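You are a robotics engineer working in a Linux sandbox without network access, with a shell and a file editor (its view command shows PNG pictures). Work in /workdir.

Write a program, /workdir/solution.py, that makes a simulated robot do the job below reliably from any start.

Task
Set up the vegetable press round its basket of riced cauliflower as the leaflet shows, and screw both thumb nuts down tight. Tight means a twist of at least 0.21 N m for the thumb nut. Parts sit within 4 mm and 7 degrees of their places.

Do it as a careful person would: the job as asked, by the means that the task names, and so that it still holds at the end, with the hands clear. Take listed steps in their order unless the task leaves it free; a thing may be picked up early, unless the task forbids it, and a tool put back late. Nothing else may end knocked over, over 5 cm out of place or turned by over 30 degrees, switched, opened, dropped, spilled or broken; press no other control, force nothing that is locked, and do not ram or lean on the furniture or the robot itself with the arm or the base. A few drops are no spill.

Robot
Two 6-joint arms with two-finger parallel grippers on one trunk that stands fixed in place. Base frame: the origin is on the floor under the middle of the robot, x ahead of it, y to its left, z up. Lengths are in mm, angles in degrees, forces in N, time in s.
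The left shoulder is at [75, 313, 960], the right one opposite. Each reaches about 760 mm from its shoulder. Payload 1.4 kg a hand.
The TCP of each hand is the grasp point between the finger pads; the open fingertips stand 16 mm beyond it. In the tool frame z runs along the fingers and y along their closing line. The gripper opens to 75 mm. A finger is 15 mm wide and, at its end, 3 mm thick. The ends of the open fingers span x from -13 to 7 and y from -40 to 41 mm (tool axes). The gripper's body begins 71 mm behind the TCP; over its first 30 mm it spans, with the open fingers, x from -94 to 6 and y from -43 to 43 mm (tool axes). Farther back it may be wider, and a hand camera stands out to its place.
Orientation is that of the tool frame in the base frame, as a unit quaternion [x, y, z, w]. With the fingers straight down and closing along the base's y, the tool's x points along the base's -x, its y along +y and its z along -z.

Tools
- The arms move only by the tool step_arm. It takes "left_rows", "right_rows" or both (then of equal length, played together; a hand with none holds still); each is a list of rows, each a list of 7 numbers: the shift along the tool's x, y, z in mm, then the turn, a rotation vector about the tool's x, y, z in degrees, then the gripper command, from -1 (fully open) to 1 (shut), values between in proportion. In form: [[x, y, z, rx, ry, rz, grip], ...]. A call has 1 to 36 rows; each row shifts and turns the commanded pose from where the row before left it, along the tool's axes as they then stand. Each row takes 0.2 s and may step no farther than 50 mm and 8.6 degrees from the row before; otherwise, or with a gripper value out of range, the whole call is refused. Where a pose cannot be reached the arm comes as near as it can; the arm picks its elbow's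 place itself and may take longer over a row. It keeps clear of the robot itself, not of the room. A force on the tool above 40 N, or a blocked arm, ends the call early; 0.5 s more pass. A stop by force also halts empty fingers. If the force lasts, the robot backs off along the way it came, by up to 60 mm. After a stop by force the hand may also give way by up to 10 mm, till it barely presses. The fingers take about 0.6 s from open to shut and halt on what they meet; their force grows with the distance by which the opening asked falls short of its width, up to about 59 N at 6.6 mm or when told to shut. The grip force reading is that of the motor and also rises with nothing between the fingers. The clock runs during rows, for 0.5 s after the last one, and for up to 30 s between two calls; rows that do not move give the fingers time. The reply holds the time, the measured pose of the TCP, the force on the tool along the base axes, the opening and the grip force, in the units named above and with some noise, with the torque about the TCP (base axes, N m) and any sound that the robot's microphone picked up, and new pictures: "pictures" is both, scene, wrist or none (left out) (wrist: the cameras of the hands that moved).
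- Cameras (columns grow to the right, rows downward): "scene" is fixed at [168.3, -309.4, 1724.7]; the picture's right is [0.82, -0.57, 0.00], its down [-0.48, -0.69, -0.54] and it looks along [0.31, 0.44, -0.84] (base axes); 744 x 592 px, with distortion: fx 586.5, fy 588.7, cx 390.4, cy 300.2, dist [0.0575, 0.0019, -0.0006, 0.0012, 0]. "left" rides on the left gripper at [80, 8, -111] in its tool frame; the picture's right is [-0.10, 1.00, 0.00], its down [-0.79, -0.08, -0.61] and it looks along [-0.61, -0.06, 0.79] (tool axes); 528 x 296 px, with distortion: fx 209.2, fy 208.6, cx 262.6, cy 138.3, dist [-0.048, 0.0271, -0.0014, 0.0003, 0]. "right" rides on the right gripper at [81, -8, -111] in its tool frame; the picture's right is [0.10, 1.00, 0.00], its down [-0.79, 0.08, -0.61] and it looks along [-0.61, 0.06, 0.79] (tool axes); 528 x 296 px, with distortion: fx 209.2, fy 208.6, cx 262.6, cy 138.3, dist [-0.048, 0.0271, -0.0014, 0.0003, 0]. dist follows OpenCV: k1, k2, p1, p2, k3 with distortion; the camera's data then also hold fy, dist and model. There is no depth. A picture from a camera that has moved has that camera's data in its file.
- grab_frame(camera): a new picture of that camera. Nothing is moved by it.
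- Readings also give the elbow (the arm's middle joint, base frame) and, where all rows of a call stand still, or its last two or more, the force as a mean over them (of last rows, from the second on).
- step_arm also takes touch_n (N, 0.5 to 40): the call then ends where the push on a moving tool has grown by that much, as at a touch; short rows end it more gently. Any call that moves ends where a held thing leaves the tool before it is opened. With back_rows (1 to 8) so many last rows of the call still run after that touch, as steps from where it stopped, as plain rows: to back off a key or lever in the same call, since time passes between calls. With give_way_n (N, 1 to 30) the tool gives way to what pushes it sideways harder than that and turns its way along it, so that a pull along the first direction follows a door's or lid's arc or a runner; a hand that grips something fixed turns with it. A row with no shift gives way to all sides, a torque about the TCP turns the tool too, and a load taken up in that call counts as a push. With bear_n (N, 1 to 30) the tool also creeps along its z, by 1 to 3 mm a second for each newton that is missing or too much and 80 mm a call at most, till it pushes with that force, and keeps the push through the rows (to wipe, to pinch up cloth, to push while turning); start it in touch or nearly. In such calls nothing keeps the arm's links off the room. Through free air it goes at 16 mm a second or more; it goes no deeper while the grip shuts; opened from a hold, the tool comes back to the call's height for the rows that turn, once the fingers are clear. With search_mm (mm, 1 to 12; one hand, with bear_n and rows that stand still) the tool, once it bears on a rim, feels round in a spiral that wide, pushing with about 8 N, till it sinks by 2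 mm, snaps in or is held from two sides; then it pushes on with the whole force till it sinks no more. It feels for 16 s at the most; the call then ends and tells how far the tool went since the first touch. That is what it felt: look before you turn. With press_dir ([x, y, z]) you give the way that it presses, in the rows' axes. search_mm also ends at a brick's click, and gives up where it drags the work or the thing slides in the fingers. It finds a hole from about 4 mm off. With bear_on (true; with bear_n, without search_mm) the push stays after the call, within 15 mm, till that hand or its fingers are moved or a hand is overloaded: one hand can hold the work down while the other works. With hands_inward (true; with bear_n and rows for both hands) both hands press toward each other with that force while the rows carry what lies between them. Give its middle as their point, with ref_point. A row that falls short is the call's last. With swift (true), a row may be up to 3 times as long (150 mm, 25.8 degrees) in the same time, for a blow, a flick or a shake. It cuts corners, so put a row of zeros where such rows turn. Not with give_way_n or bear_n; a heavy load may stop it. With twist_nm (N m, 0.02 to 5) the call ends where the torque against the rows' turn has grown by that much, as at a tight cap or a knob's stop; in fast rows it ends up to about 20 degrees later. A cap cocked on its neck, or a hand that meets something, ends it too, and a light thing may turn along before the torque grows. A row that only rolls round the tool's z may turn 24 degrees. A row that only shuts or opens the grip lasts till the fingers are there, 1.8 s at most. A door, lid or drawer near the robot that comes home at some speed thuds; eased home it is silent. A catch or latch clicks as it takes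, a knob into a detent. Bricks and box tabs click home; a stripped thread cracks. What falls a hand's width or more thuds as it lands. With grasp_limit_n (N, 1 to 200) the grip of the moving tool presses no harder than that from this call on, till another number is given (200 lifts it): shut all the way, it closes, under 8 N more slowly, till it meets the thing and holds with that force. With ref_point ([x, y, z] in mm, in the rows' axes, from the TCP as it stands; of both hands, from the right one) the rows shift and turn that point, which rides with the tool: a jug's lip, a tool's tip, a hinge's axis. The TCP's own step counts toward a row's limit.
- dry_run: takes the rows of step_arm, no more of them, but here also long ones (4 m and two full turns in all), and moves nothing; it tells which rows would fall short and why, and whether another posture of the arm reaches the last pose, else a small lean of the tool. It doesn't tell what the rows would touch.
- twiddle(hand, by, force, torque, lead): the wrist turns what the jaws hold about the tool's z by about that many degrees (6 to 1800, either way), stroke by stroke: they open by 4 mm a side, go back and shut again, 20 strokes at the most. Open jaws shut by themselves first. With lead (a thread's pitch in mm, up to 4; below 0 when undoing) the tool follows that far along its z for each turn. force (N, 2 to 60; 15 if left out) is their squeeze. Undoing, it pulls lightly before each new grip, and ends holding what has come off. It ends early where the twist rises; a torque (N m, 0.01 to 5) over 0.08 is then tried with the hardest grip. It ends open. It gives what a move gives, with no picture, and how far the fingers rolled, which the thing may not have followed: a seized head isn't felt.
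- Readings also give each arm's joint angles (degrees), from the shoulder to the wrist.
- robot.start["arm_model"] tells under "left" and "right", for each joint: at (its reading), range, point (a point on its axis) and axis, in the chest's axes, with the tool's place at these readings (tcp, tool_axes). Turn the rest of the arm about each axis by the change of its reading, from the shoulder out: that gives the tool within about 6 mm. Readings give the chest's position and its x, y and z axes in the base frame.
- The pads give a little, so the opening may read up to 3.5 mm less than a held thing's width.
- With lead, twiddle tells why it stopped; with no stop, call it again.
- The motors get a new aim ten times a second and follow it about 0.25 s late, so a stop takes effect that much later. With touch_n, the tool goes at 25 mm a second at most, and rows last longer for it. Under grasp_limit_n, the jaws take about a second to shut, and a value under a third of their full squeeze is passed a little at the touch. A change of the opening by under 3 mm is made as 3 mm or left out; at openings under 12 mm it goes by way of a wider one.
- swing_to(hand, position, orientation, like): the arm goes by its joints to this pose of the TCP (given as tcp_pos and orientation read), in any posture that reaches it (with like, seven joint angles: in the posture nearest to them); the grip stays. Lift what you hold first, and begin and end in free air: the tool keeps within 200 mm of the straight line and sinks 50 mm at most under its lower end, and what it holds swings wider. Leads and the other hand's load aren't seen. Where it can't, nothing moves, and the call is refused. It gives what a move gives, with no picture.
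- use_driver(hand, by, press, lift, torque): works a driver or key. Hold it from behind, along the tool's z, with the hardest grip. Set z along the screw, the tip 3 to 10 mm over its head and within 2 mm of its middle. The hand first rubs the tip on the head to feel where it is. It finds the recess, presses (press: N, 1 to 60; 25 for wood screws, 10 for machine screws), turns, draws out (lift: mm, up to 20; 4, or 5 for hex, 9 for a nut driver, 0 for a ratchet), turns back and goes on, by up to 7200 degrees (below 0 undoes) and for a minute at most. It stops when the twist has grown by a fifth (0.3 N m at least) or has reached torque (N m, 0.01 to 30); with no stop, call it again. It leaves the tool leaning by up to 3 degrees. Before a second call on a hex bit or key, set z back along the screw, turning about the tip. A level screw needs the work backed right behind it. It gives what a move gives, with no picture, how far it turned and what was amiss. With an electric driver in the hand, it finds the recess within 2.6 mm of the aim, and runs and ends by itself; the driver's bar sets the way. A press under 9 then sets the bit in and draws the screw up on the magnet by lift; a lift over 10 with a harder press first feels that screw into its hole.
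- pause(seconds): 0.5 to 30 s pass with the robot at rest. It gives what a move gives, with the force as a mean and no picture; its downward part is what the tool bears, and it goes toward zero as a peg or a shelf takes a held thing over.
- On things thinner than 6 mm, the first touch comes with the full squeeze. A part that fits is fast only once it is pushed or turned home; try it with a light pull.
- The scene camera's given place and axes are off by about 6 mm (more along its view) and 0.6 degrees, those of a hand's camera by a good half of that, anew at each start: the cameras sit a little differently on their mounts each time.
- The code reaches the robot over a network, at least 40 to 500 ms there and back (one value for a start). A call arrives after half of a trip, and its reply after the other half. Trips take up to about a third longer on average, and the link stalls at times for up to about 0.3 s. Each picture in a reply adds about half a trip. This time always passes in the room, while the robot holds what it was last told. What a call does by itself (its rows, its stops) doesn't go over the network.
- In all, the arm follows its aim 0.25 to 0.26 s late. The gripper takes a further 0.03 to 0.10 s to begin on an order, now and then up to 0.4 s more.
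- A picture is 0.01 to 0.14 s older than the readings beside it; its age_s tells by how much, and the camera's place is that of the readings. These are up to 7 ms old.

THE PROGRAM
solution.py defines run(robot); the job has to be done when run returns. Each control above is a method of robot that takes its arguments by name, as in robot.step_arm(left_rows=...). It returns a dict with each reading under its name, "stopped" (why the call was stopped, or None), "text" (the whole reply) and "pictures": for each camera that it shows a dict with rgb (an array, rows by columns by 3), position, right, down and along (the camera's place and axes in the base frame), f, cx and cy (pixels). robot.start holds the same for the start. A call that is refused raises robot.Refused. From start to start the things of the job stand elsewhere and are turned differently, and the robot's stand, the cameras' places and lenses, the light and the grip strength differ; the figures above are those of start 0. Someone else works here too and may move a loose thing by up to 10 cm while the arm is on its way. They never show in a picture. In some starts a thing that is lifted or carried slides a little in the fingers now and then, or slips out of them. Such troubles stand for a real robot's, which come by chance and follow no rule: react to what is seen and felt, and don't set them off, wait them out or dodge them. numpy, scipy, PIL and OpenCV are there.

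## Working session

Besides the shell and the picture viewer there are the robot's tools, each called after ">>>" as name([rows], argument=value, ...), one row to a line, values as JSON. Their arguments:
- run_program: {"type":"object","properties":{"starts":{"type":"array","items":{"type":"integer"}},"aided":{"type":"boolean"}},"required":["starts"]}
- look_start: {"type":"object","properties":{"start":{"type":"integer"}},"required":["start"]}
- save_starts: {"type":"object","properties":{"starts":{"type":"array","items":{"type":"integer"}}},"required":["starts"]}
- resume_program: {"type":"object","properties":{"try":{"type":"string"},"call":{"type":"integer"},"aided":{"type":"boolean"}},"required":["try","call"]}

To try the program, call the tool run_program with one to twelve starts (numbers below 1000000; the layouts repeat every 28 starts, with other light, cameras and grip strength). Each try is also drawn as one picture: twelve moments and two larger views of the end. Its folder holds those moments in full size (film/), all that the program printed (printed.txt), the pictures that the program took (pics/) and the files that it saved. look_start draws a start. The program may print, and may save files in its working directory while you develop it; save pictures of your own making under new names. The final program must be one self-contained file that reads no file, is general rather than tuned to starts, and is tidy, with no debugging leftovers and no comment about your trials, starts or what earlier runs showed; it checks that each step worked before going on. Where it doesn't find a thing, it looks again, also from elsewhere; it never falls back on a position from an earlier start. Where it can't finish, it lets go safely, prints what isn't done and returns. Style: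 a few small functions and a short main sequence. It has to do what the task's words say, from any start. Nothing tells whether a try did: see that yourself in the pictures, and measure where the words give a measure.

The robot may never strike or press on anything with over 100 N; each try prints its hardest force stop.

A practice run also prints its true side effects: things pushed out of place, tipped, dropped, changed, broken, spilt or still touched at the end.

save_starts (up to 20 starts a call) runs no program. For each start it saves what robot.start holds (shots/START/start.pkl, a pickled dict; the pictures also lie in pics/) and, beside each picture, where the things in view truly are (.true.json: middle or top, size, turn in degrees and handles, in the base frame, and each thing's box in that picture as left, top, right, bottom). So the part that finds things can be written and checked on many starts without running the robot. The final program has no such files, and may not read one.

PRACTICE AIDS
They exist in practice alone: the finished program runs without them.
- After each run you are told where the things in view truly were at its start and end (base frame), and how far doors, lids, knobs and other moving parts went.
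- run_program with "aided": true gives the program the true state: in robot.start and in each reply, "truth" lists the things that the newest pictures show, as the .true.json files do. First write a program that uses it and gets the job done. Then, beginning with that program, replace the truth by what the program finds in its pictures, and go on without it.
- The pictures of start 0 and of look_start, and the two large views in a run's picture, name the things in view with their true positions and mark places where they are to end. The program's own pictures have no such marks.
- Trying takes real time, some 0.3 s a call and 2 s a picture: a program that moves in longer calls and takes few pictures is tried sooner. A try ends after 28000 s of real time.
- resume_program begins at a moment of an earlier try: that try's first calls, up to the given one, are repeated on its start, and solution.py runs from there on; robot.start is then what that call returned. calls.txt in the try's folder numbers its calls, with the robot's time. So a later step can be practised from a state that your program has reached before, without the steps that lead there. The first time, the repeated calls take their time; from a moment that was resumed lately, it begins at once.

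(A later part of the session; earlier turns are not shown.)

View /workdir/v/w.png

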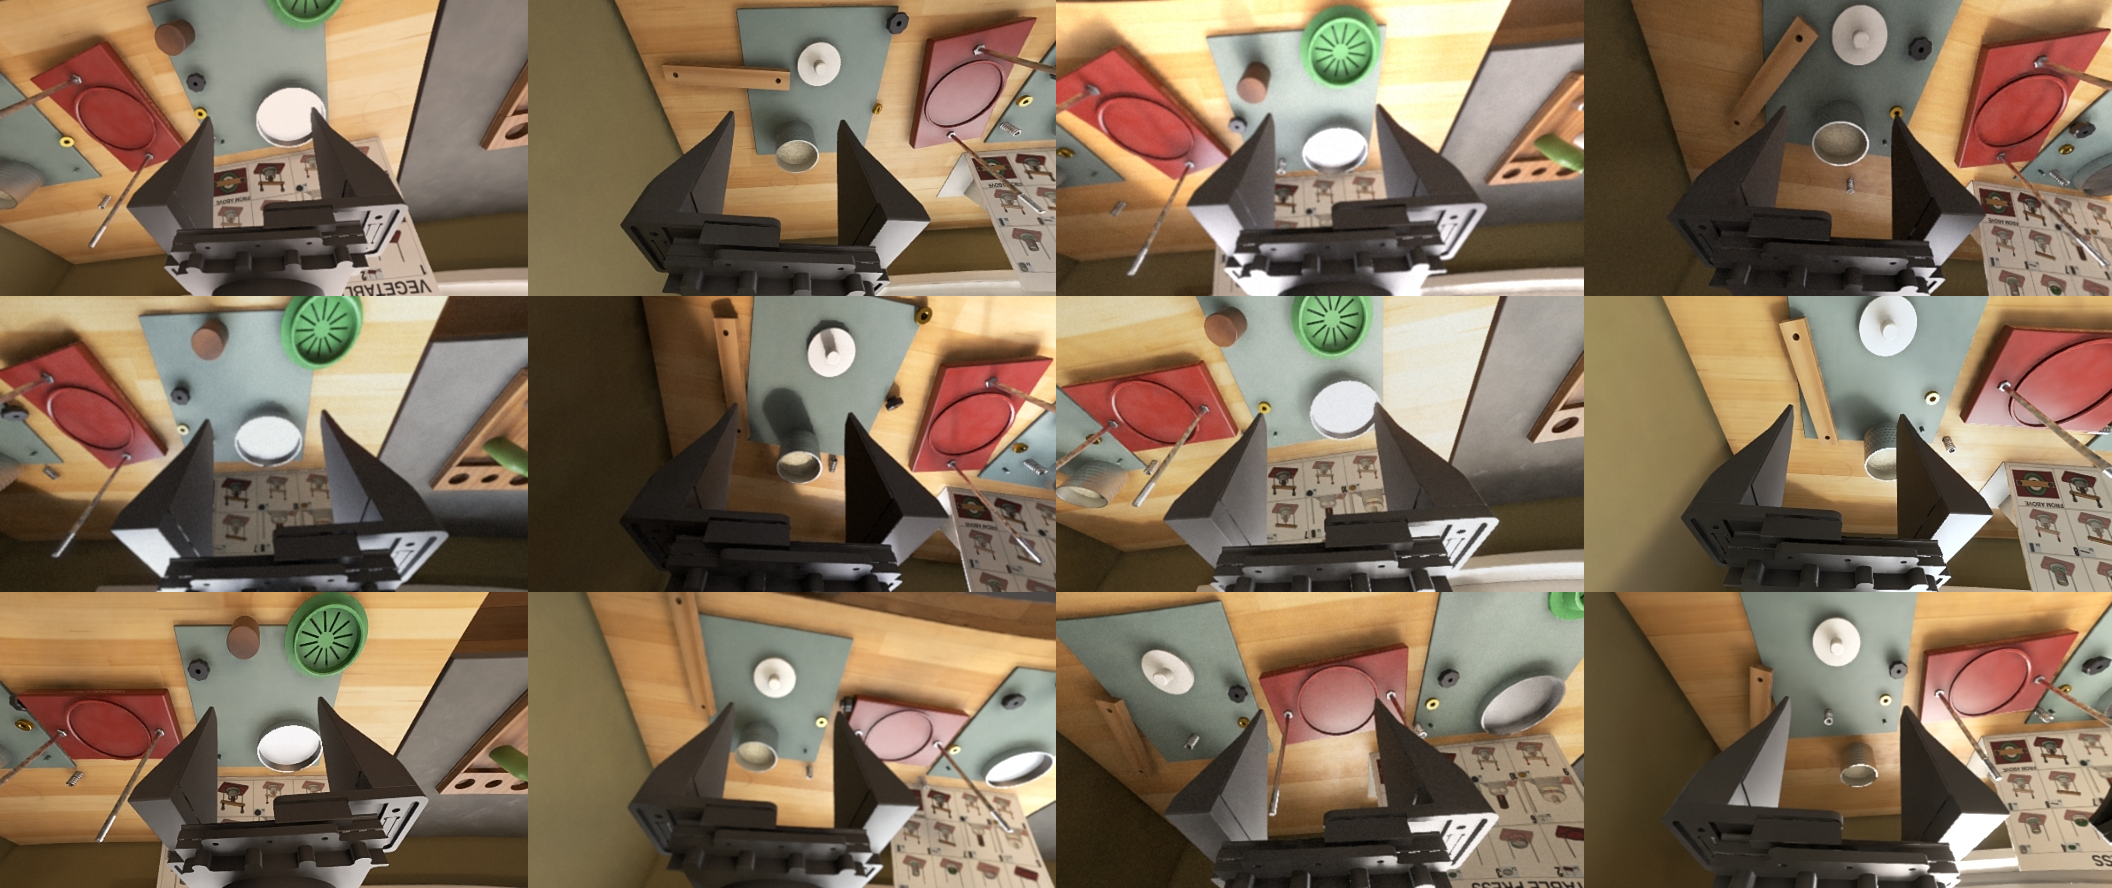

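View /workdir/v/leaf18.png

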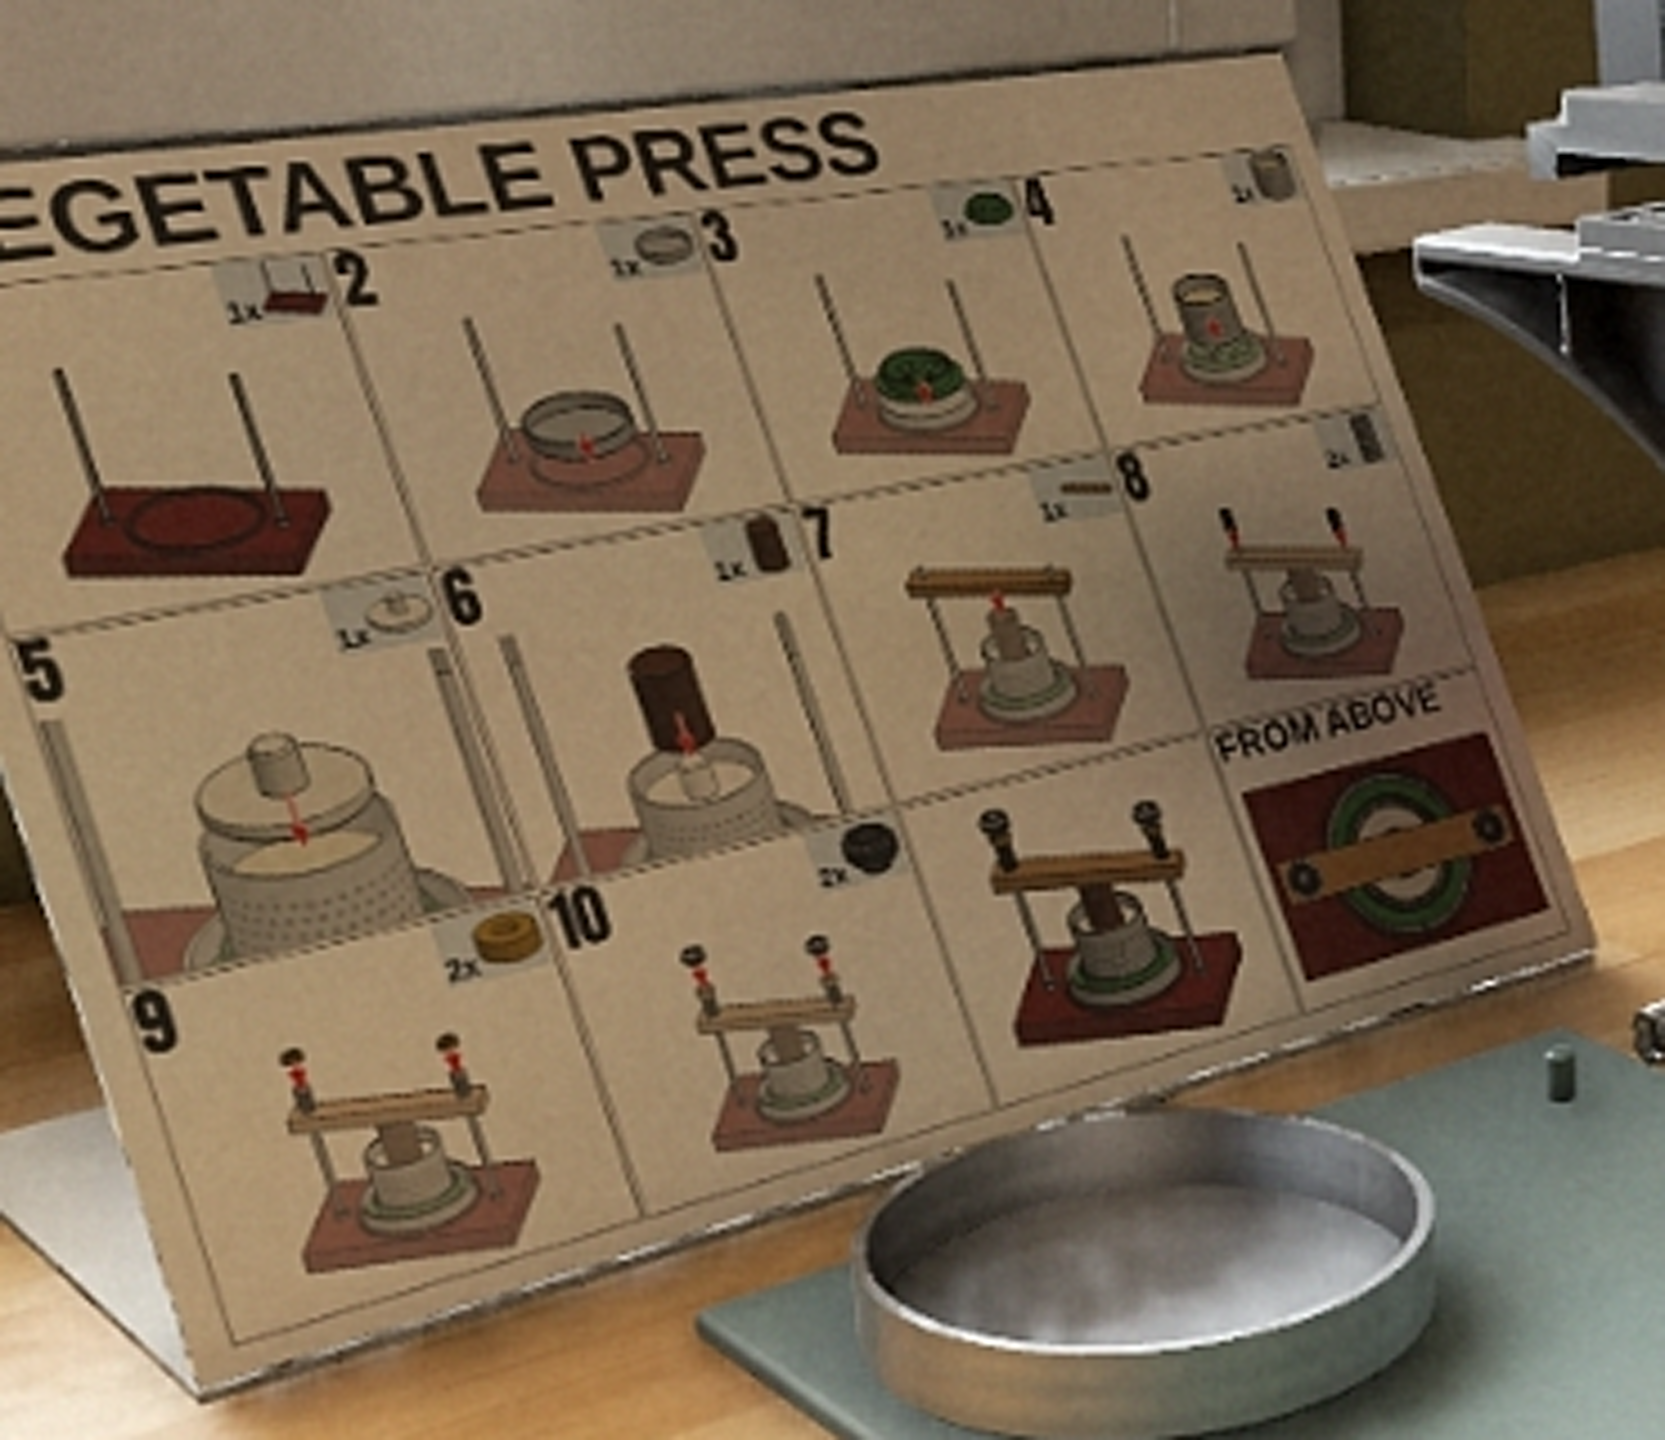

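```bash
cd /workdir; cat > kin.py <<'E'
import numpy as np
from scipy.spatial.transform import Rotation as Rot
UPPER, FORE, BEND, WRIST, HAND, OFFSET = 264.0, 252.3, 13.75, 73.8, 166.2, 43.9
LIMITS = np.array([[-148,173],[-88,118],[2,175],[-88,88],[2,178],[-118,118]],float)
SIDE={'left':1,'right':-1}
def pose(R,p):
    T=np.eye(4);T[:3,:3]=R;T[:3,3]=p;return T
def rv(v): return Rot.from_rotvec(np.radians(v)).as_matrix()
def tool_R(yaw,tilt):
    # yaw: direction fingers lean to; tilt: lean from straight down
    return rv([0,0,yaw])@rv([0,180-tilt,0])
def fk(hand,q):
    s=SIDE[hand]; q0,q1,q3,q4,q5,q6=q
    Z=rv([0,0,-s*q0]); u=lambda a:np.array([np.sin(np.radians(a)),0,np.cos(np.radians(a))])
    P=rv([0,q1+q3+q4,0])
    W=np.array([20,0,0])+UPPER*u(q1)+FORE*u(q1+q3-BEND)+WRIST*P[:,2]
    R=P@rv([-s*(q5-90),0,0])@rv([0,0,-s*q6])
    return pose(Z@R,np.array([60,s*300,960])+Z@(W+R@[OFFSET,0,HAND]))
def ik(hand,T):
    s=SIDE[hand]; R=T[...,:3,:3]
    W=T[...,:3,3]-R@np.array([OFFSET,0,HAND])-[60,s*300,960]
    yaw=np.arctan2(W[...,1],W[...,0]); c,n=np.cos(yaw),np.sin(yaw)
    Rx=c[...,None]*R[...,0,:]+n[...,None]*R[...,1,:]; Ry=-n[...,None]*R[...,0,:]+c[...,None]*R[...,1,:]; Rz=R[...,2,:]
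    side=np.arcsin(np.clip(Ry[...,2],-1,1)); pitch=np.arctan2(Rx[...,2],Rz[...,2])%(2*np.pi); roll=np.arctan2(Ry[...,0],Ry[...,1])
    r=np.hypot(W[...,0],W[...,1])-20-WRIST*np.sin(pitch); z=W[...,2]-WRIST*np.cos(pitch)
    k=(r*r+z*z-UPPER**2-FORE**2)/(2*UPPER*FORE)
    b=np.arccos(np.clip(k,-1,1)); q1=np.arctan2(r,z)-np.arctan2(FORE*np.sin(b),UPPER+FORE*np.cos(b))
    q=np.degrees(np.stack([-s*yaw,q1,b,pitch-q1-b,s*side,-s*roll],-1))+[0,0,BEND,-BEND,90,0]
    m=np.minimum(q-LIMITS[:,0],LIMITS[:,1]-q).min(-1)
    return q,np.where(k<1,np.minimum(m,np.degrees(b)-15),-90)
if __name__=='__main__':
    import pickle
    for i in range(0,28,3):
        d=pickle.load(open(f'shots/{i}/start.pkl','rb'))
        for h in SIDE:
            m=d['arm_model'][h]; q=np.delete(m['at'],2); T=fk(h,q)
            Tr=pose(Rot.from_quat(d[h+'_orientation']).as_matrix(),d[h+'_tcp_pos'])
            print(i,h,(T[:3,3]-m['tcp']-[0,0,960]).round(1),(T[:3,3]-Tr[:3,3]).round(1),np.degrees(Rot.from_matrix(T[:3,:3]@Tr[:3,:3].T).as_rotvec()).round(2),(ik(h,T)[0]-q).round(2).max(),m['range'][0],m['range'][5],m['range'][6])
    # reach maps
    for z in (760,990):
      print('z',z,'rows: tilt; cols: distance 200..750; cell: yaw range relative to radial')
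      for tilt in (-90,-60,-45,-30,-15,0,15,25,35,45,60,75):
        s=f'{tilt:4d} '
        for d in range(200,751,50):
            ys=np.arange(0,181,5)
            T=np.array([pose(tool_R(y,tilt),[60+d,300,z]) for y in ys]); ok=ik('left',T)[1]>3
            s+=f'{ys[ok].min():4d}-{ys[ok].max():3d}' if ok.any() else '       .'
        print(s)
E
python3 kin.py
```

```text
0 left [ 0.1 -0.   0.2] [-0.2  0.2  0. ] [ 0.05 -0.08 -0.05] 0.0 [-148.0, 173.0] [2.0, 178.0] [-118.0, 118.0]
0 right [0.1 0.1 0.3] [ 0.1 -0.1  0.4] [ 0.06 -0.09  0.  ] 0.0 [-148.0, 173.0] [2.0, 178.0] [-118.0, 118.0]
3 left [0.1 0.1 0.2] [-0.2 -0.   0.2] [ 0.05 -0.02  0.06] -0.0 [-148.0, 173.0] [2.0, 178.0] [-118.0, 118.0]
3 right [0.1 0.  0.3] [0.1 0.1 0.3] [ 0.05  0.03 -0.05] -0.0 [-148.0, 173.0] [2.0, 178.0] [-118.0, 118.0]
6 left [ 0.1 -0.   0.3] [ 0.2 -0.1  0.3] [-0.09  0.07 -0.03] 0.0 [-148.0, 173.0] [2.0, 178.0] [-118.0, 118.0]
6 right [0.1 0.  0.2] [ 0.2 -0.1  0.3] [-0.05 -0.03 -0.06] -0.0 [-148.0, 173.0] [2.0, 178.0] [-118.0, 118.0]
9 left [ 0.1 -0.   0.2] [ 0.1 -0.   0.2] [-0.04  0.02 -0.09] 0.0 [-148.0, 173.0] [2.0, 178.0] [-118.0, 118.0]
9 right [ 0.2 -0.   0.3] [ 0.2 -0.2  0.3] [ 0.06  0.02 -0.06] -0.0 [-148.0, 173.0] [2.0, 178.0] [-118.0, 118.0]
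12 left [0.2 0.  0.2] [0.1 0.1 0.2] [-0.01 -0.03  0.02] 0.0 [-148.0, 173.0] [2.0, 178.0] [-118.0, 118.0]
12 right [ 0.2 -0.1  0.2] [0.4 0.1 0.2] [-0.01 -0.   -0.  ] -0.0 [-148.0, 173.0] [2.0, 178.0] [-118.0, 118.0]
15 left [ 0.2 -0.   0.3] [ 0.3 -0.1  0.3] [ 0.02 -0.01  0.03] 0.0 [-148.0, 173.0] [2.0, 178.0] [-118.0, 118.0]
15 right [0.1 0.  0.3] [ 0.1 -0.1  0.3] [ 0.03 -0.01  0.01] -0.0 [-148.0, 173.0] [2.0, 178.0] [-118.0, 118.0]
18 left [0.2 0.  0.2] [-0.1  0.   0.1] [0.02 0.05 0.02] 0.0 [-148.0, 173.0] [2.0, 178.0] [-118.0, 118.0]
18 right [ 0.1 -0.   0.2] [0.4 0.2 0.1] [ 0.   -0.03  0.02] 0.0 [-148.0, 173.0] [2.0, 178.0] [-118.0, 118.0]
21 left [0.2 0.  0.2] [0.2 0.1 0.2] [-0.05  0.01 -0.  ] -0.0 [-148.0, 173.0] [2.0, 178.0] [-118.0, 118.0]
21 right [ 0.1 -0.   0.2] [ 0.2 -0.   0.1] [-0.05  0.01 -0.03] 0.0 [-148.0, 173.0] [2.0, 178.0] [-118.0, 118.0]
24 left [ 0.1 -0.   0.2] [-0.2  0.1  0.3] [ 0.04  0.   -0.02] 0.0 [-148.0, 173.0] [2.0, 178.0] [-118.0, 118.0]
24 right [0.1 0.  0.2] [0.2 0.1 0.2] [-0.02  0.06 -0.05] 0.0 [-148.0, 173.0] [2.0, 178.0] [-118.0, 118.0]
27 left [0.2 0.1 0.3] [0.1 0.2 0.3] [ 0.03 -0.02 -0.01] -0.0 [-148.0, 173.0] [2.0, 178.0] [-118.0, 118.0]
27 right [0.1 0.  0.3] [0.2 0.  0.3] [ 0.07  0.02 -0.03] 0.0 [-148.0, 173.0] [2.0, 178.0] [-118.0, 118.0]
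z 760 rows: tilt; cols: distance 200..750; cell: yaw range relative to radial
 -90  100-140 110-125       .       .       .       .       .       .       .       .       .       .
 -60    0-150  50-140  65-135  75-130  85-125  90-120 100-120 110-120       .       .       .       .
 -45    0-140   0-140  35-135  60-130  70-125  85-125  95-120 110-120 120-120       .       .       .
 -30    0-140   0-135   0-130   5-130  50-125  70-125  90-120 110-120       .       .       .       .
 -15    0-135   0-130   0-125   0-125   0-125  45-120  80-120 110-120       .       .       .       .
   0    0-125   0-120   0-120   0-120   0-120   0-120  55-115       .       .       .       .       .
  15    0-110   0-110   0-110   0-110   0-110   0-110   0-110       .       .       .       .       .
  25    0-100   0-105   0-105   0-105   0-105   0-105   0-105   0- 65       .       .       .       .
  35   30- 90   0- 95   0-100   0-100   0-100   0-100   0-100   0- 70   0- 45       .       .       .
  45   45- 80  20- 85   0- 90   0- 90   0- 95   0- 95   0- 90   0- 75   0- 55   0- 30       .       .
  60   45- 65  35- 70  20- 75   0- 80   0- 85   0- 85   0- 85   0- 75   0- 60   0- 45   0- 20       .
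  75   40- 45  40- 60  45- 65  40- 70  35- 75  20- 75   0- 75   0- 70   0- 65   0- 55   0- 35       .
z 990 rows: tilt; cols: distance 200..750; cell: yaw range relative to radial
 -90        .       .       .       .       .       .       .       .       .       .       .       .
 -60  110-155 105-140 100-135 100-130 100-125 105-120 105-120 115-120       .       .       .       .
 -45  100-150  95-140  95-135  95-130 100-125 105-125 110-120 115-120       .       .       .       .
 -30   85-145  85-135  85-130  90-130  95-125 105-125 115-120       .       .       .       .       .
 -15   60-135  60-130  70-125  85-125  95-125 110-120       .       .       .       .       .       .
   0    0-125   0-120   0-120   0-120 100-120       .       .       .       .       .       .       .
  15    0-105   0-110   0-110   0-100   0- 80   0- 50       .       .       .       .       .       .
  25    0- 90   0- 95   0- 95   0- 90   0- 80   0- 70   0- 40       .       .       .       .       .
  35    0- 80   0- 85   0- 90   0- 85   0- 80   0- 75   0- 60   0- 25       .       .       .       .
  45    0- 70   0- 80   0- 80   0- 80   0- 80   0- 75   0- 65   0- 50   0- 20       .       .       .
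  60    0- 60   0- 70   0- 75   0- 75   0- 75   0- 75   0- 70   0- 60   0- 50   0- 30       .       .
  75   10- 45   0- 60   0- 65   0- 70   0- 70   0- 70   0- 70   0- 65   0- 60   0- 50   0- 30       .
```

```bash
cd /workdir; cat > rec.py <<'E'
import pickle, time as _time, cv2 as _cv2
class Rec:
    def __init__(s, robot):
        s.r=robot; s.start=robot.start; s.Refused=robot.Refused; s.log=[('start',{},s._pack(robot.start),_time.time())]
    def _pack(s,o):
        if not isinstance(o,dict): return o
        o=dict(o)
        if o.get('pictures'):
            o['pictures']={c:{**p,'rgb':_cv2.imencode('.png',p['rgb'])[1]} for c,p in o['pictures'].items()}
        return o
    def __getattr__(s,n):
        f=getattr(s.r,n)
        def g(**k):
            o=f(**k); s.log.append((n,k,s._pack(o),_time.time())); return o
        return g
    def note(s,**k): s.log.append(('note',k,{},_time.time()))
    def save(s): pickle.dump(s.log,open('log.pkl','wb'))
E
cat > x_common.py <<'E'
class Arm:
    def __init__(s,robot,hand):
        s.r=robot;s.h=hand;s.o=robot.start;s.grip=-1.
    @property
    def T(s): return pose(Rot.from_quat(s.o[s.h+'_orientation']).as_matrix(),s.o[s.h+'_tcp_pos'])
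    def rows(s,A,B,step=35,turn=7):
        w=Rot.from_matrix(A[:3,:3].T@B[:3,:3]).as_rotvec(degrees=True); d=B[:3,3]-A[:3,3]
        n=int(max(1,np.ceil(np.linalg.norm(d)/step),np.ceil(np.linalg.norm(w)/turn)))
        return [[*map(float,(A[:3,:3]@rv(w*i/n)).T@d/n),*map(float,w/n),s.grip] for i in range(n)]
    def play(s,rows,**k):
        for i in range(0,len(rows),36):
            s.o=s.r.step_arm(**{s.h+'_rows':rows[i:i+36]},**k)
            if s.o['stopped']: print('STOP',s.o['stopped']);break
        return s.o
    def err(s,B):
        A=s.T; return (B[:3,3]-A[:3,3]).round(1),Rot.from_matrix(B[:3,:3]@A[:3,:3].T).as_rotvec(degrees=True).round(1)
    def go(s,B,fix=0,step=35,**k):
        s.play(s.rows(s.T,B,step),**k)
        for i in range(fix): s.play(s.rows(s.T,B))
    def look(s): return s.r.grab_frame(camera=s.h)
    def width(s,w,**k):
        s.grip=float(1-2*w/75); return s.play([[0,0,0,0,0,0,s.grip]],**k)
def radial(h,p): return np.degrees(np.arctan2(p[1]-SIDE[h]*300,p[0]-60))
def run(robot):
    r=Rec(robot)
    try: main(r)
    finally: r.save()
E
cat > x1.py <<'E'
def main(r):
    import os,sys
    print(os.getcwd(),os.listdir('.'),os.path.exists('/workdir/kin.py'))
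    tr={}
    for t in r.start['truth']: tr.setdefault(t['name'],[]).append(t)
    print(r.start['truth'][0])
    L,R=Arm(r,'left'),Arm(r,'right')
    B=np.array(tr['press base'][0]['centre'],float)
    home={'left':pose(tool_R(20,15),[300,400,1050]),'right':pose(tool_R(-20,15),[300,-400,1050])}
    for a in (L,R):
        T=a.T;T[2,3]=1040;a.go(T);print(a.err(T));a.go(home[a.h]);print(a.err(home[a.h]))
    print(L.o['text'])
    for a in (L,R):
        s=SIDE[a.h]
        rng=np.random.default_rng(1)
        n=0
        while n<16:
            p=B+[rng.uniform(-230,-40),s*rng.uniform(0,200),0];p[2]=rng.uniform(1030,1090)
            T=pose(tool_R(radial(a.h,B)+rng.uniform(-50,50),rng.uniform(-25,25))@rv([rng.uniform(-15,15),0,0]),p)
            c=np.linalg.inv(T)@[*B[:2],765,1]; c=c[:3]-[80,0,-111]; c/=np.linalg.norm(c)
            u=c[1]/(c@[-.61,0,.79]); v=(c@[-.79,0,-.61])/(c@[-.61,0,.79])
            if ik(a.h,T)[1]<8 or abs(u)>.6 or v>-.12 or v<-.4: continue
            n+=1
            a.go(T);e=a.err(T);a.go(T);e2=a.err(T);a.go(T);print(a.h,p.round(),e,e2,a.err(T),a.o[a.h+'_wrist_force'],a.o[a.h+'_wrist_torque']);o=a.look()
        print(o.keys(),o['text'])
        a.go(home[a.h])
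    # fine steps
    for d in ([.5,0,0],[0,.5,0],[0,0,.5],[-.5,0,0],[0,-.5,0],[0,0,-.5]):
        for i in range(12):
            p=L.T;L.play([[*d,0,0,0,-1]]);print(d,(L.T[:3,3]-p[:3,3]).round(1),L.o['left_wrist_force'],L.o['time'])
E
cat > mk.sh <<'E'
#!/bin/bash
( sed '/^if __name__/,$d' kin.py; cat rec.py x_common.py "$@" ) > solution.py
E
chmod +x mk.sh; ./mk.sh x1.py
```

```text
(no output)
```

>>> run_program(starts=[13], aided=true)

```text
start 13: the program ran to its end; ended at 228 s after 206 calls; force stops 0; side effects: none; picture: runs/004_start13/film.png
truly, at the start (base frame, mm): press base middle [426.0, 58.0, 857.0], turned -167.0 degrees; drip pan middle [505.0, 391.0, 760.0], turned -92.0 degrees; drain grid middle [298.0, 484.0, 760.0], turned 87.0 degrees; press basket middle [543.0, -263.0, 785.0], turned -1.0 degrees; press plate middle [332.0, -242.0, 765.0], turned -92.0 degrees; pusher block middle [294.0, 323.0, 778.0], turned -170.0 degrees; cross bar middle [418.0, -408.0, 754.0], turned 6.0 degrees; spring middle [503.0, 268.0, 766.0], turned 51.0 degrees; spring collar middle [468.0, 218.0, 752.0], turned 105.0 degrees; spring middle [589.0, -173.0, 748.0], turned -88.0 degrees; spring collar middle [257.0, -114.0, 752.0], turned -36.0 degrees; thumb nut middle [388.0, 241.0, 758.0], turned -92.0 degrees; thumb nut middle [405.0, -100.0, 754.0], turned 132.0 degrees; parts board middle [422.0, 340.0, 751.0], turned -92.0 degrees; parts board middle [397.0, -249.0, 751.0], turned -92.0 degrees; press leaflet middle [717.0, 355.0, 873.0], turned -90.0 degrees
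truly, at the end (base frame, mm): press base middle [426.0, 58.0, 857.0], turned -167.0 degrees; drip pan middle [505.0, 391.0, 760.0], turned -92.0 degrees; drain grid middle [298.0, 484.0, 760.0], turned 87.0 degrees; press basket middle [543.0, -263.0, 785.0], turned -1.0 degrees; press plate middle [332.0, -242.0, 765.0], turned -92.0 degrees; pusher block middle [294.0, 323.0, 778.0], turned -170.0 degrees; cross bar middle [418.0, -408.0, 754.0], turned 6.0 degrees; spring middle [503.0, 268.0, 766.0], turned 51.0 degrees; spring collar middle [468.0, 218.0, 752.0], turned 105.0 degrees; spring middle [589.0, -173.0, 748.0], turned -88.0 degrees; spring collar middle [257.0, -114.0, 752.0], turned -36.0 degrees; thumb nut middle [388.0, 241.0, 758.0], turned -92.0 degrees; thumb nut middle [405.0, -100.0, 754.0], turned 132.0 degrees; parts board middle [422.0, 340.0, 751.0], turned -92.0 degrees; parts board middle [397.0, -249.0, 751.0], turned -92.0 degrees
] [0.7, -0.6, 0.4] 178.2
[0, 0.5, 0] [-0.1  0.3  0. ] [1.2, 0.0, 0.4] 179.2
[0, 0, 0.5] [0. 0. 0.] [0.4, -0.3, -0.2] 180.2
[0, 0, 0.5] [0.2 0.5 0.1] [1.1, -0.1, 0.8] 181.2
[0, 0, 0.5] [0. 0. 0.] [0.7, 0.3, 0.2] 182.2
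[0, 0, 0.5] [ 0.1 -0.1 -0.8] [-0.6, -0.3, 0.0] 183.2
[0, 0, 0.5] [0. 0. 0.] [0.9, 0.4, 1.2] 184.2
[0, 0, 0.5] [-0.6 -0.1 -1.3] [0.5, 0.3, 0.1] 185.2
[0, 0, 0.5] [ 0.4  0.1 -0.1] [1.4, -0.6, 1.0] 186.2
[0, 0, 0.5] [ 0.4  0.1 -0.1] [0.7, -0.3, 0.5] 187.2
[0, 0, 0.5] [0.7 0.3 0.1] [1.9, 0.5, 0.5] 188.2
[0, 0, 0.5] [0. 0. 0.] [0.7, -0.2, 0.5] 189.2
[0, 0, 0.5] [ 0.  -0.1 -1.1] [1.2, -0.2, 0.8] 190.2
[0, 0, 0.5] [0. 0. 0.] [0.7, 0.4, 0.7] 191.3
[-0.5, 0, 0] [0. 0. 0.] [1.1, 0.6, 0.6] 192.3
[-0.5, 0, 0] [0. 0. 0.] [-0.5, -0.1, 1.1] 193.4
[-0.5, 0, 0] [0. 0. 0.] [0.4, -0.1, -0.1] 194.3
[-0.5, 0, 0] [0. 0. 0.] [0.5, 0.1, 0.5] 195.3
[-0.5, 0, 0] [ 0.1 -0.1  0. ] [-0.2, -0.8, -0.8] 196.3
[-0.5, 0, 0] [0. 0. 0.] [-0.2, -0.5, -0.4] 197.3
[-0.5, 0, 0] [0.1 0.  0. ] [-1.7, -0.8, 0.2] 198.3
[-0.5, 0, 0] [0. 0. 0.] [-0.5, -0.4, -1.0] 199.4
[-0.5, 0, 0] [-0.1  0.7 -0.7] [-1.1, 0.1, -1.1] 200.4
[-0.5, 0, 0] [0.1 0.2 0. ] [-0.9, -0.1, -0.8] 201.4
[-0.5, 0, 0] [ 1.3  0.  -0.3] [-1.4, -0.9, -1.2] 202.5
[-0.5, 0, 0] [0. 0. 0.] [-0.5, 0.2, -1.7] 203.5
[0, -0.5, 0] [0.  0.  0.1] [-1.3, -0.4, -1.3] 204.6
[0, -0.5, 0] [ 0.1 -0.5  0.2] [-0.8, -0.7, -1.6] 205.6
[0, -0.5, 0] [ 0.   0.  -0.1] [-1.4, 0.5, -0.3] 206.6
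[0, -0.5, 0] [ 0.1 -0.2  0. ] [-1.2, -0.4, -0.9] 207.6
[0, -0.5, 0] [0. 0. 0.] [-0.3, 0.8, -1.3] 208.6
[0, -0.5, 0] [ 0.5 -0.9 -0.1] [-1.3, 0.6, -0.9] 209.6
[0, -0.5, 0] [0. 0. 0.] [-1.6, -0.7, -0.8] 210.6
[0, -0.5, 0] [ 0.3 -0.8 -0.1] [-1.5, 0.1, -1.8] 211.7
[0, -0.5, 0] [ 0.2 -0.4  0. ] [-0.2, -0.4, -0.7] 212.6
[0, -0.5, 0] [ 0.9 -0.8  1.1] [-0.2, 0.4, -0.8] 213.6
[0, -0.5, 0] [0. 0. 0.] [-0.4, -0.3, -1.4] 214.7
[0, -0.5, 0] [ 0.5 -1.1 -0.1] [-0.9, 0.2, -1.7] 215.6
[0, 0, -0.5] [0. 0. 0.] [-1.5, 0.0, -1.1] 216.6
[0, 0, -0.5] [0. 0. 0.] [-1.5, -0.3, -1.2] 217.6
[0, 0, -0.5] [0. 0. 0.] [-1.5, -0.9, -0.3] 218.6
[0, 0, -0.5] [0.5 0.1 0.9] [-0.9, 0.1, -1.0] 219.6
[0, 0, -0.5] [0.5 0.5 1. ] [-2.1, -0.6, -0.9] 220.6
[0, 0, -0.5] [0. 0. 0.] [-1.2, 0.6, -0.8] 221.6
[0, 0, -0.5] [ 0.2 -0.2  1.1] [-1.1, 0.5, -0.4] 222.6
[0, 0, -0.5] [0. 0. 0.] [-0.8, 0.3, -0.8] 223.6
[0, 0, -0.5] [0. 0. 0.] [-1.2, -0.5, -1.6] 224.7
[0, 0, -0.5] [-0.1 -0.1  1.2] [-0.6, -0.3, -1.1] 225.6
[0, 0, -0.5] [0. 0. 0.] [-0.8, 0.5, -1.7] 226.7
[0, 0, -0.5] [-0.2  0.   0. ] [-0.3, 0.4, -1.6] 227.7
```

```bash
cd /workdir; ls runs/004_start13 runs/004_start13/pics | head -30; head -c 9000 runs/004_start13/printed.txt; head -20 runs/004_start13/calls.txt
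```

```text
runs/004_start13:
calls.txt
film
film.png
log.pkl
pics
printed.txt
solution.py

runs/004_start13/pics:
000_left.json
000_left.png
000_right.json
000_right.png
000_scene.json
000_scene.png
009_left.json
009_left.png
014_left.json
014_left.png
019_left.json
019_left.png
024_left.json
024_left.png
028_left.json
028_left.png
033_left.json
033_left.png
038_left.json
038_left.png
/workdir/runs/004_start13 ['.link', 'solution.py', 'printed.txt', 'pics'] True
{'name': 'press base', 'centre': [426.0, 58.0, 857.0], 'size': [250.0, 160.0, 235.0], 'yaw': -167.0, 'tilt': 0, 'foot_top_z': [740.0, 975.0]}
(array([2.1, 1.1, 8.5]), array([-0.1,  0.3,  0. ]))
(array([-1.9, -1.2,  0.8]), array([ 0. , -0.7,  0.6]))
(array([-0.1, -0.5,  8.4]), array([-0. ,  0.8, -0.1]))
(array([ 0.2, -2. , -1.1]), array([-0.3, -1.1, -0. ]))
time: 2.9
left_tcp_pos: [301.9, 401.2, 1049.2]
left_orientation: [-0.167, 0.978, 0.023, 0.123]
left_wrist_force: [0.9, 0.3, 1.9]
left_wrist_torque: [0.02, 0.06, 0.04]
left_width: 75.1
left_gripper_force: 0.1
left_joint angles: [-22.5, -3.8, 0.0, 91.6, 77.8, 89.5, -3.0]
left_elbow: [62.1, 301.0, 1222.9]
right_tcp_pos: [324.4, -297.8, 1015.5]
right_orientation: [-0.003, 1.0, 0.004, 0.002]
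right_wrist_force: [-0.2, 0.1, -0.5]
right_wrist_torque: [0.02, 0.03, -0.02]
right_width: 75.1
right_gripper_force: 0.1
right_joint angles: [0.2, 8.1, 0.0, 87.8, 83.9, 89.5, -0.2]
right_elbow: [117.1, -300.0, 1220.8]
left joints allow a turn about the tool's z of: [120.0, -130.0]
chest position: [0.1, -0.1, 960.0]
chest axes: [[1.0, 0.0, 0.0], [0.0, 1.0, 0.0], [0.0, 0.0, 1.0]]
left [ 268.  159. 1031.] (array([-0.6, -0.4,  1.4]), array([ 0.2,  0.2, -0.3])) (array([-0.4, -0. ,  1.4]), array([ 0.2,  0.2, -0.1])) (array([-1.1,  0.5, -1. ]), array([-0.1,  0. , -0.1])) [-0.1, 0.7, -2.1] [0.0, -0.02, -0.03]
left [ 316.  181. 1032.] (array([ 0.8, -0. , -1.4]), array([-0.7,  0.7,  0.3])) (array([-0.5,  0.6, -0.5]), array([ 0.3, -0.1,  0. ])) (array([ 0. , -0.1, -0.2]), array([ 0.2, -0.2, -0.2])) [-0.4, 0.5, -1.0] [-0.02, -0.04, -0.03]
left [ 286.  218. 1069.] (array([-1.3,  0.2,  2.8]), array([ 0.4, -1. , -0.7])) (array([ 0.6, -0.5, -2.1]), array([0.1, 0.4, 0. ])) (array([ 0.6, -0.3, -2.1]), array([-0.1,  0.4,  0.2])) [-1.0, 0.1, 0.2] [-0.01, -0.01, 0.03]
left [ 301.  243. 1030.] (array([-2.6,  0.5, -2.4]), array([-0.2,  1.1, -0.2])) (array([-0.1, -0.1,  0.2]), array([-0.5,  0. ,  0.3])) (array([ 0.4, -0.4,  0.9]), array([ 0.1, -0.2,  0. ])) [0.4, -0.1, 1.2] [0.02, -0.04, 0.01]
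left [ 251.  251. 1046.] (array([ 0.8, -0.2,  0.8]), array([-0. , -1.2,  0.5])) (array([ 0.9,  0.5, -0.4]), array([ 0.3, -0.1, -0.3])) (array([ 0.3,  0.4, -0.7]), array([ 0.3,  0. , -0.2])) [0.7, 0.7, 0.6] [0.01, 0.02, 0.0]
left [ 279.  232. 1053.] (array([ 4. , -1.4,  3.3]), array([ 0.1, -0.3, -0.2])) (array([-1.2,  1. ,  0.1]), array([ 0.2,  0.1, -0.1])) (array([-2.3,  1.1, -1. ]), array([0. , 0.2, 0.2])) [0.2, 1.1, 0.0] [-0.05, -0.04, 0.03]
left [ 237.  157. 1036.] (array([-4.8, -2.3, -2.9]), array([-0.6,  1.6,  0.1])) (array([-0.5, -0.3, -0. ]), array([0.2, 0.1, 0.1])) (array([ 1. , -0.4,  0.2]), array([ 0.1, -0.2,  0. ])) [0.8, 0.9, -0.1] [0.0, -0.04, 0.01]
left [ 331.  232. 1046.] (array([7.8, 2.1, 4.9]), array([ 0.1, -1.8,  0.4])) (array([-0.1,  0.4,  0.6]), array([ 0.1,  0. , -0.2])) (array([-0.3,  0.2,  0.1]), array([ 0.3,  0.1, -0.3])) [-0.9, -0.4, -0.2] [-0.02, 0.0, 0.01]
left [ 282.  178. 1036.] (array([-6.7, -2.1, -2.2]), array([-0.6,  1. , -0.6])) (array([ 0.3, -0.7,  1.6]), array([-0.3,  0.1,  0.2])) (array([1.4, 0.3, 1.5]), array([-0.2, -0.2,  0.2])) [-0.9, 1.3, -0.7] [0.0, 0.01, -0.02]
left [ 314.  147. 1034.] (array([ 5.3, -1.7, -1.7]), array([ 0.5, -0.6,  0.6])) (array([0.3, 0.4, 1.2]), array([ 0.1, -0.3, -0.1])) (array([0.1, 0.2, 0.8]), array([-0.2, -0.2, -0.1])) [-1.2, 0.4, -1.5] [-0.05, 0.01, -0.02]
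left [ 257.  179. 1045.] (array([-6.5,  3.7, -1.5]), array([0.5, 1. , 0.4])) (array([-0.1,  0.8,  0.3]), array([ 0. ,  0. , -0.3])) (array([0. , 0.5, 0.3]), array([ 0. ,  0. , -0.3])) [-0.2, 0.2, 0.9] [-0.05, 0.01, -0.01]
left [ 265.  228. 1051.] (array([ 1.8, -2.1, -2.2]), array([-0.8, -0.3,  0. ])) (array([ 0.3, -1. ,  0.2]), array([-0.2, -0.2, -0. ])) (array([-0.6, -0.3, -0.3]), array([ 0. ,  0.2, -0. ])) [0.2, -0.8, 0.9] [0.02, 0.01, 0.01]
left [ 260.  155. 1042.] (array([ 1.5, -0.7,  2.3]), array([ 0.3,  0.5, -0.1])) (array([-0.2,  0.9, -0.1]), array([0.1, 0. , 0. ])) (array([ 0.8,  0. , -0.1]), array([-0.1, -0.3, -0. ])) [-0.6, 1.0, -0.5] [-0.02, 0.0, 0.0]
left [ 358.   88. 1036.] (array([ 0.2,  1.1, -2.8]), array([1. , 0. , 0.7])) (array([-1.6,  0.1, -1.4]), array([ 0.1,  0.1, -0.2])) (array([0.2, 0.3, 1.3]), array([-0. , -0.3, -0.1])) [2.2, -0.1, 2.1] [-0.02, 0.01, -0.02]
left [ 327.  243. 1059.] (array([ 0.9,  4.1, -0.7]), array([-0.1, -0.6, -0.2])) (array([ 0.2, -1.1,  1.2]), array([-0.2,  0.1,  0.2])) (array([ 0.2, -1.2,  1.2]), array([-0.3,  0.1,  0.1])) [-0.1, -0.7, 0.4] [0.04, -0.01, 0.02]
left [ 227.   78. 1051.] (array([-2.2, -4.8, -0.5]), array([-0.2,  0.4, -0.7])) (array([ 0.9,  0.1, -0.7]), array([0. , 0.3, 0.1])) (array([-0.4,  1. ,  0.4]), array([-0.3, -0.1,  0.1])) [-0.6, 0.4, -0.6] [0.02, 0.0, 0.01]
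dict_keys(['stopped', 'text', 'taken', 'truth', 'pictures']) taken
right [ 268.  -43. 1031.] (array([-1.4,  9.1,  2.1]), array([0.8, 0.5, 0.8])) (array([ 0.5, -0.6,  1.6]), array([ 0.1,  0.2, -0.2])) (array([-1. , -2.2, -1.4]), array([-0.2,  0.6, -0.1])) [-0.5, -1.8, -0.9] [-0.04, -0.03, 0.02]
right [ 316.  -65. 1032.] (array([ 3.4, -4.6,  1. ]), array([-1.2, -1. , -0.2])) (array([-0.9, -0.3, -0.1]), array([0.1, 0.1, 0.5])) (array([-1.7, -0.1, -0.5]), array([ 0.2,  0.3, -0.3])) [-0.6, 1.1, -0.7] [0.04, -0.01, -0.01]
right [ 208.   48. 1043.] (array([-0.1,  1.8,  3.7]), array([ 0.9, -0.5, -0.5])) (array([-0.1,  0.4,  1.4]), array([ 0.2, -0.3, -0.2])) (array([ 0.7, -0.2, -0. ]), array([ 0. , -0.2,  0.1])) [1.7, 1.9, 0.9] [-0.05, 0.05, 0.04]
right [ 327. -109. 1051.] (array([-0.4, -2.7, -4.1]), array([-0.7,  1. ,  0.8])) (array([ 0.1,  0.1, -1.6]), array([-0.3,  0.3, -0.1])) (array([ 2. ,  1.7, -0.8]), array([ 0.2, -0.2, -0.2])) [0.2, 0.0, 0.5] [0.02, -0.02, 0.01]
right [ 301. -127. 1030.] (array([-1.8, -0.8, -2.5]), array([-0.5,  0.7, -0.9])) (array([ 0.5, -0.2, -0.3]), array([-0.3, -0. , -0.1])) (array([0.4, 0.2, 0.1]), array([ 0.1, -0. ,  0.4])) [0.4, 0.8, 0.4] [-0.02, -0.02, -0.01]
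right [ 251. -135. 1046.] (array([-1.3,  3.2,  1.9]), array([ 1.4, -1.2,  1.4])) (array([0.8, 0. , 0.7]), array([-0.2, -0.1, -0.3])) (array([ 1. , -0.5,  0.6]), array([-0.1,  0.1, -0.4])) [0.3, 0.1, -0.3] [-0.03, 0.0, -0.03]
right [ 279. -116. 1053.] (array([ 1.3, -0.9,  1.7]), array([-0.1,  0.8, -0.7])) (array([-0.9,  0.2,  0.2]), array([ 0.2, -0.1,  0.1])) (array([-0.6,  0.2, -0.5]), array([ 0.2, -0.1,  0.1])) [-1.3, -0.2, -0.8] [-0.01, -0.02, -0.01]
right [ 237.  -41. 1036.] (array([ 0.8,  0.9, -3. ]), array([-1.2, -0.7,  0.2])) (array([ 0.1, -0.9, -0.4]), array([ 0.1, -0.3,  0.1])) (array([-0.3, -0.9, -0.5]), array([ 0. , -0.2,  0.1])) [0.3, 0.3, 0.6] [0.02, 0.03, 0.06]
right [ 282. -127. 1034.] (array([ 1.7, -2.3,  1. ]), array([ 0.7, -0.2, -0.8])) (array([-1. ,  0.7, -1. ]), array([0.1, 0.5, 0.2])) (array([-1.1,  1.1, -0.2]), array([-0. ,  0.4,  0.3])) [0.3, -0.2, -0.6] [0.0, -0.02, -0.01]
right [ 282.  -62. 1036.] (array([1.5, 5.3, 0.1]), array([0. , 0.1, 1.2])) (array([-1.1,  0.5, -0. ]), array([-0. , -0.1, -0.1])) (array([-0.1, -0.7, -0.6]), array([-0.2, -0. , -0.3])) [0.0, -1.0, -1.6] [-0.03, 0.03, -0.03]
right [ 287. -126. 1045.] (array([-0.4, -9.2,  0.5]), array([-0.6, -0.1, -1.5])) (array([-0.4, -0.5,  0. ]), array([ 0.1, -0.2,  0. ])) (array([-0.3, -0.4, -0.2]), array([ 0.1, -0.2,  0. ])) [0.6, 1.4, -0.3] [0.03, -0.03, 0.05]
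right [ 314.  -31. 1034.] (array([ 1.3,  5.5, -0.4]), array([0.3, 0.9, 1.2])) (array([-0.2,  0.4,  0.7]), array([-0.1, -0. , -0. ])) (array([-1. , -0.1, -1.1]), array([-0.1,  0.1, -0. ])) [-1.6, -1.0, -0.6] [0.02, -0.02, -0.02]
right [ 257.  -63. 1045.] (array([-6.5, -0.6,  0.8]), array([-0.1, -0. ,  0.4])) (array([0.4, 0. , 0.3]), array([ 0.3, -0.2, -0.2])) (array([ 0.7,  0.6, -0.3]), array([ 0.2, -0.2, -0.2])) [0.9, -0.5, 0.9] [-0.02, -0.03, -0.01]
right [ 271. -122. 1031.] (array([ 3.2,  0.1, -0.1]), array([ 0.2,  0.2, -1. ])) (array([2.5, 0.6, 0.1]), array([ 0.2, -0. , -0.3])) (array([ 0.1,  0.7, -0.3]), array([-0.3,  0.1,  0.4])) [-0.8, 0.9, -0.6] [-0.04, -0.01, 0.02]
right [ 265. -112. 1051.] (array([-3.4, -0.6,  1.5]), array([-0.2, -0.7,  0.5])) (array([-1.8, -0.8, -0.2]), array([-0.2, -0.1,  0.2])) (array([-0.2, -0.9, -2.1]), array([-0.5,  0.3,  0.1])) [1.7, 0.7, 1.1] [0.0, 0.04, 0.02]
right [ 261. -130. 1064.] (array([ 0. , -0.7, -0.5]), array([-0.1,  0.2,  0.2])) (array([0.8, 0.6, 0.6]), array([-0. ,  0.1,  0.2])) (array([1.8, 2.6, 1.5]), array([ 0.5, -0.1, -0.3])) [-0.4, -0.5, -1.0] [0.01, -0.01, 0.02]
dict_keys(['stopped', 'text', 'taken', 'truth', 'pictures']) taken
[0.5, 0, 0] [-0.3  0.5  0.2] [-0.5, -0.8, -0.4] 156.1
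[0.5, 0, 0] [0. 0. 0.] [-1.3, -0.5, -0.9] 157.1
[0.5, 0, 0] [0. 0. 0.] [-0.6, -1.6, -1.2] 158.1
[0.5, 0, 0] [0. 0. 0.] [-0.3, 0.8, -0.9] 159.1
[0.5, 0, 0] [-0.1  0.   0.1] [-0.4, 0.0, -1.0] 160.1
[0.5, 0, 0] [ 0.2 -0.4 -0.1] [0.0, -1.1, 0.6] 161.1
[0.5, 0, 0] [0. 0. 0.] [-0.2, -0.4, 0.0] 162.1
[0.5, 0, 0] [ 0.2 -0.2  0. ] [0.6, 0.8, 0.1] 163.1
[0.5, 0, 0] [0. 0. 0.] [0.3, 0.3, 1 1.1 s step_arm
2 2.9 s step_arm
3 3.9 s step_arm
4 5.5 s step_arm
5 8.0 s step_arm
6 9.1 s step_arm
7 10.1 s step_arm
8 10.3 s grab_frame
9 12.2 s step_arm
10 13.3 s step_arm
11 14.3 s step_arm
12 14.6 s grab_frame
13 16.7 s step_arm
14 17.7 s step_arm
15 18.7 s step_arm
16 19.0 s grab_frame
17 21.4 s step_arm
18 22.5 s step_arm
19 23.5 s step_arm
20 23.8 s grab_frame
```

```bash
cd /workdir; cat > lg.py <<'E'
import pickle,cv2,numpy as np,glob
from kin import *
def load(run):
    p=glob.glob(f'/workdir/runs/{run}*/log.pkl')[0]
    L=pickle.load(open(p,'rb'))
    for n,k,o,t in L:
        if isinstance(o,dict) and o.get('pictures'):
            for c,p in o['pictures'].items(): p['rgb']=cv2.imdecode(p['rgb'],1)
    return L
def pics(L):
    out=[];last=L[0][2]
    for i,(n,k,o,t) in enumerate(L):
        if isinstance(o,dict) and 'left_tcp_pos' in o: last=o
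        if isinstance(o,dict) and o.get('pictures'):
            for c,p in o['pictures'].items(): out.append(dict(p,cam=c,state=last,i=i,truth=o.get('truth')))
    return out
def mosaic(ims,cols,name,scale=1,labels=None):
    ims=[cv2.resize(np.ascontiguousarray(i),None,fx=scale,fy=scale,interpolation=cv2.INTER_CUBIC if scale>=1 else cv2.INTER_AREA) for i in ims]
    h=max(i.shape[0] for i in ims);w=max(i.shape[1] for i in ims)
    rows=-(-len(ims)//cols); M=np.zeros((rows*h,cols*w,3),np.uint8)
    for k,i in enumerate(ims):
        if labels is not None: cv2.putText(i,str(labels[k]),(3,13),0,.45,(255,255,0),1,cv2.LINE_AA)
        M[k//cols*h:k//cols*h+i.shape[0],k%cols*w:k%cols*w+i.shape[1]]=i
    cv2.imwrite('/workdir/v/'+name+'.png',M[:,:,::-1])
E
python3 -c "
from lg import *
L=load('004');P=pics(L)
print(np.diff([l[3] for l in L])[:30].round(2),[l[0] for l in L[1:31]])
mosaic([p['rgb'] for p in P[3::4]],3,'a')
print(P[3]['truth'][:2])
"
```

```text
[0.7  0.96 0.53 0.87 1.82 0.57 0.55 0.57 1.05 0.87 0.54 0.59 1.15 0.63
 0.97 0.68 1.32 0.56 0.58 0.81 1.3  0.5  0.51 0.53 1.15 0.55 0.5  0.5
 0.92 0.81] ['step_arm', 'step_arm', 'step_arm', 'step_arm', 'step_arm', 'step_arm', 'step_arm', 'grab_frame', 'step_arm', 'step_arm', 'step_arm', 'grab_frame', 'step_arm', 'step_arm', 'step_arm', 'grab_frame', 'step_arm', 'step_arm', 'step_arm', 'grab_frame', 'step_arm', 'step_arm', 'step_arm', 'grab_frame', 'step_arm', 'step_arm', 'step_arm', 'grab_frame', 'step_arm', 'step_arm']
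[{'name': 'press base', 'centre': [426.0, 58.0, 857.0], 'size': [250.0, 160.0, 235.0], 'yaw': -167.0, 'tilt': 0, 'foot_top_z': [740.0, 975.0]}, {'name': 'drip pan', 'centre': [505.0, 391.0, 760.0], 'size': [136.0, 136.0, 24.0], 'yaw': -92.0, 'tilt': 0, 'foot_top_z': [748.0, 772.0]}]
```

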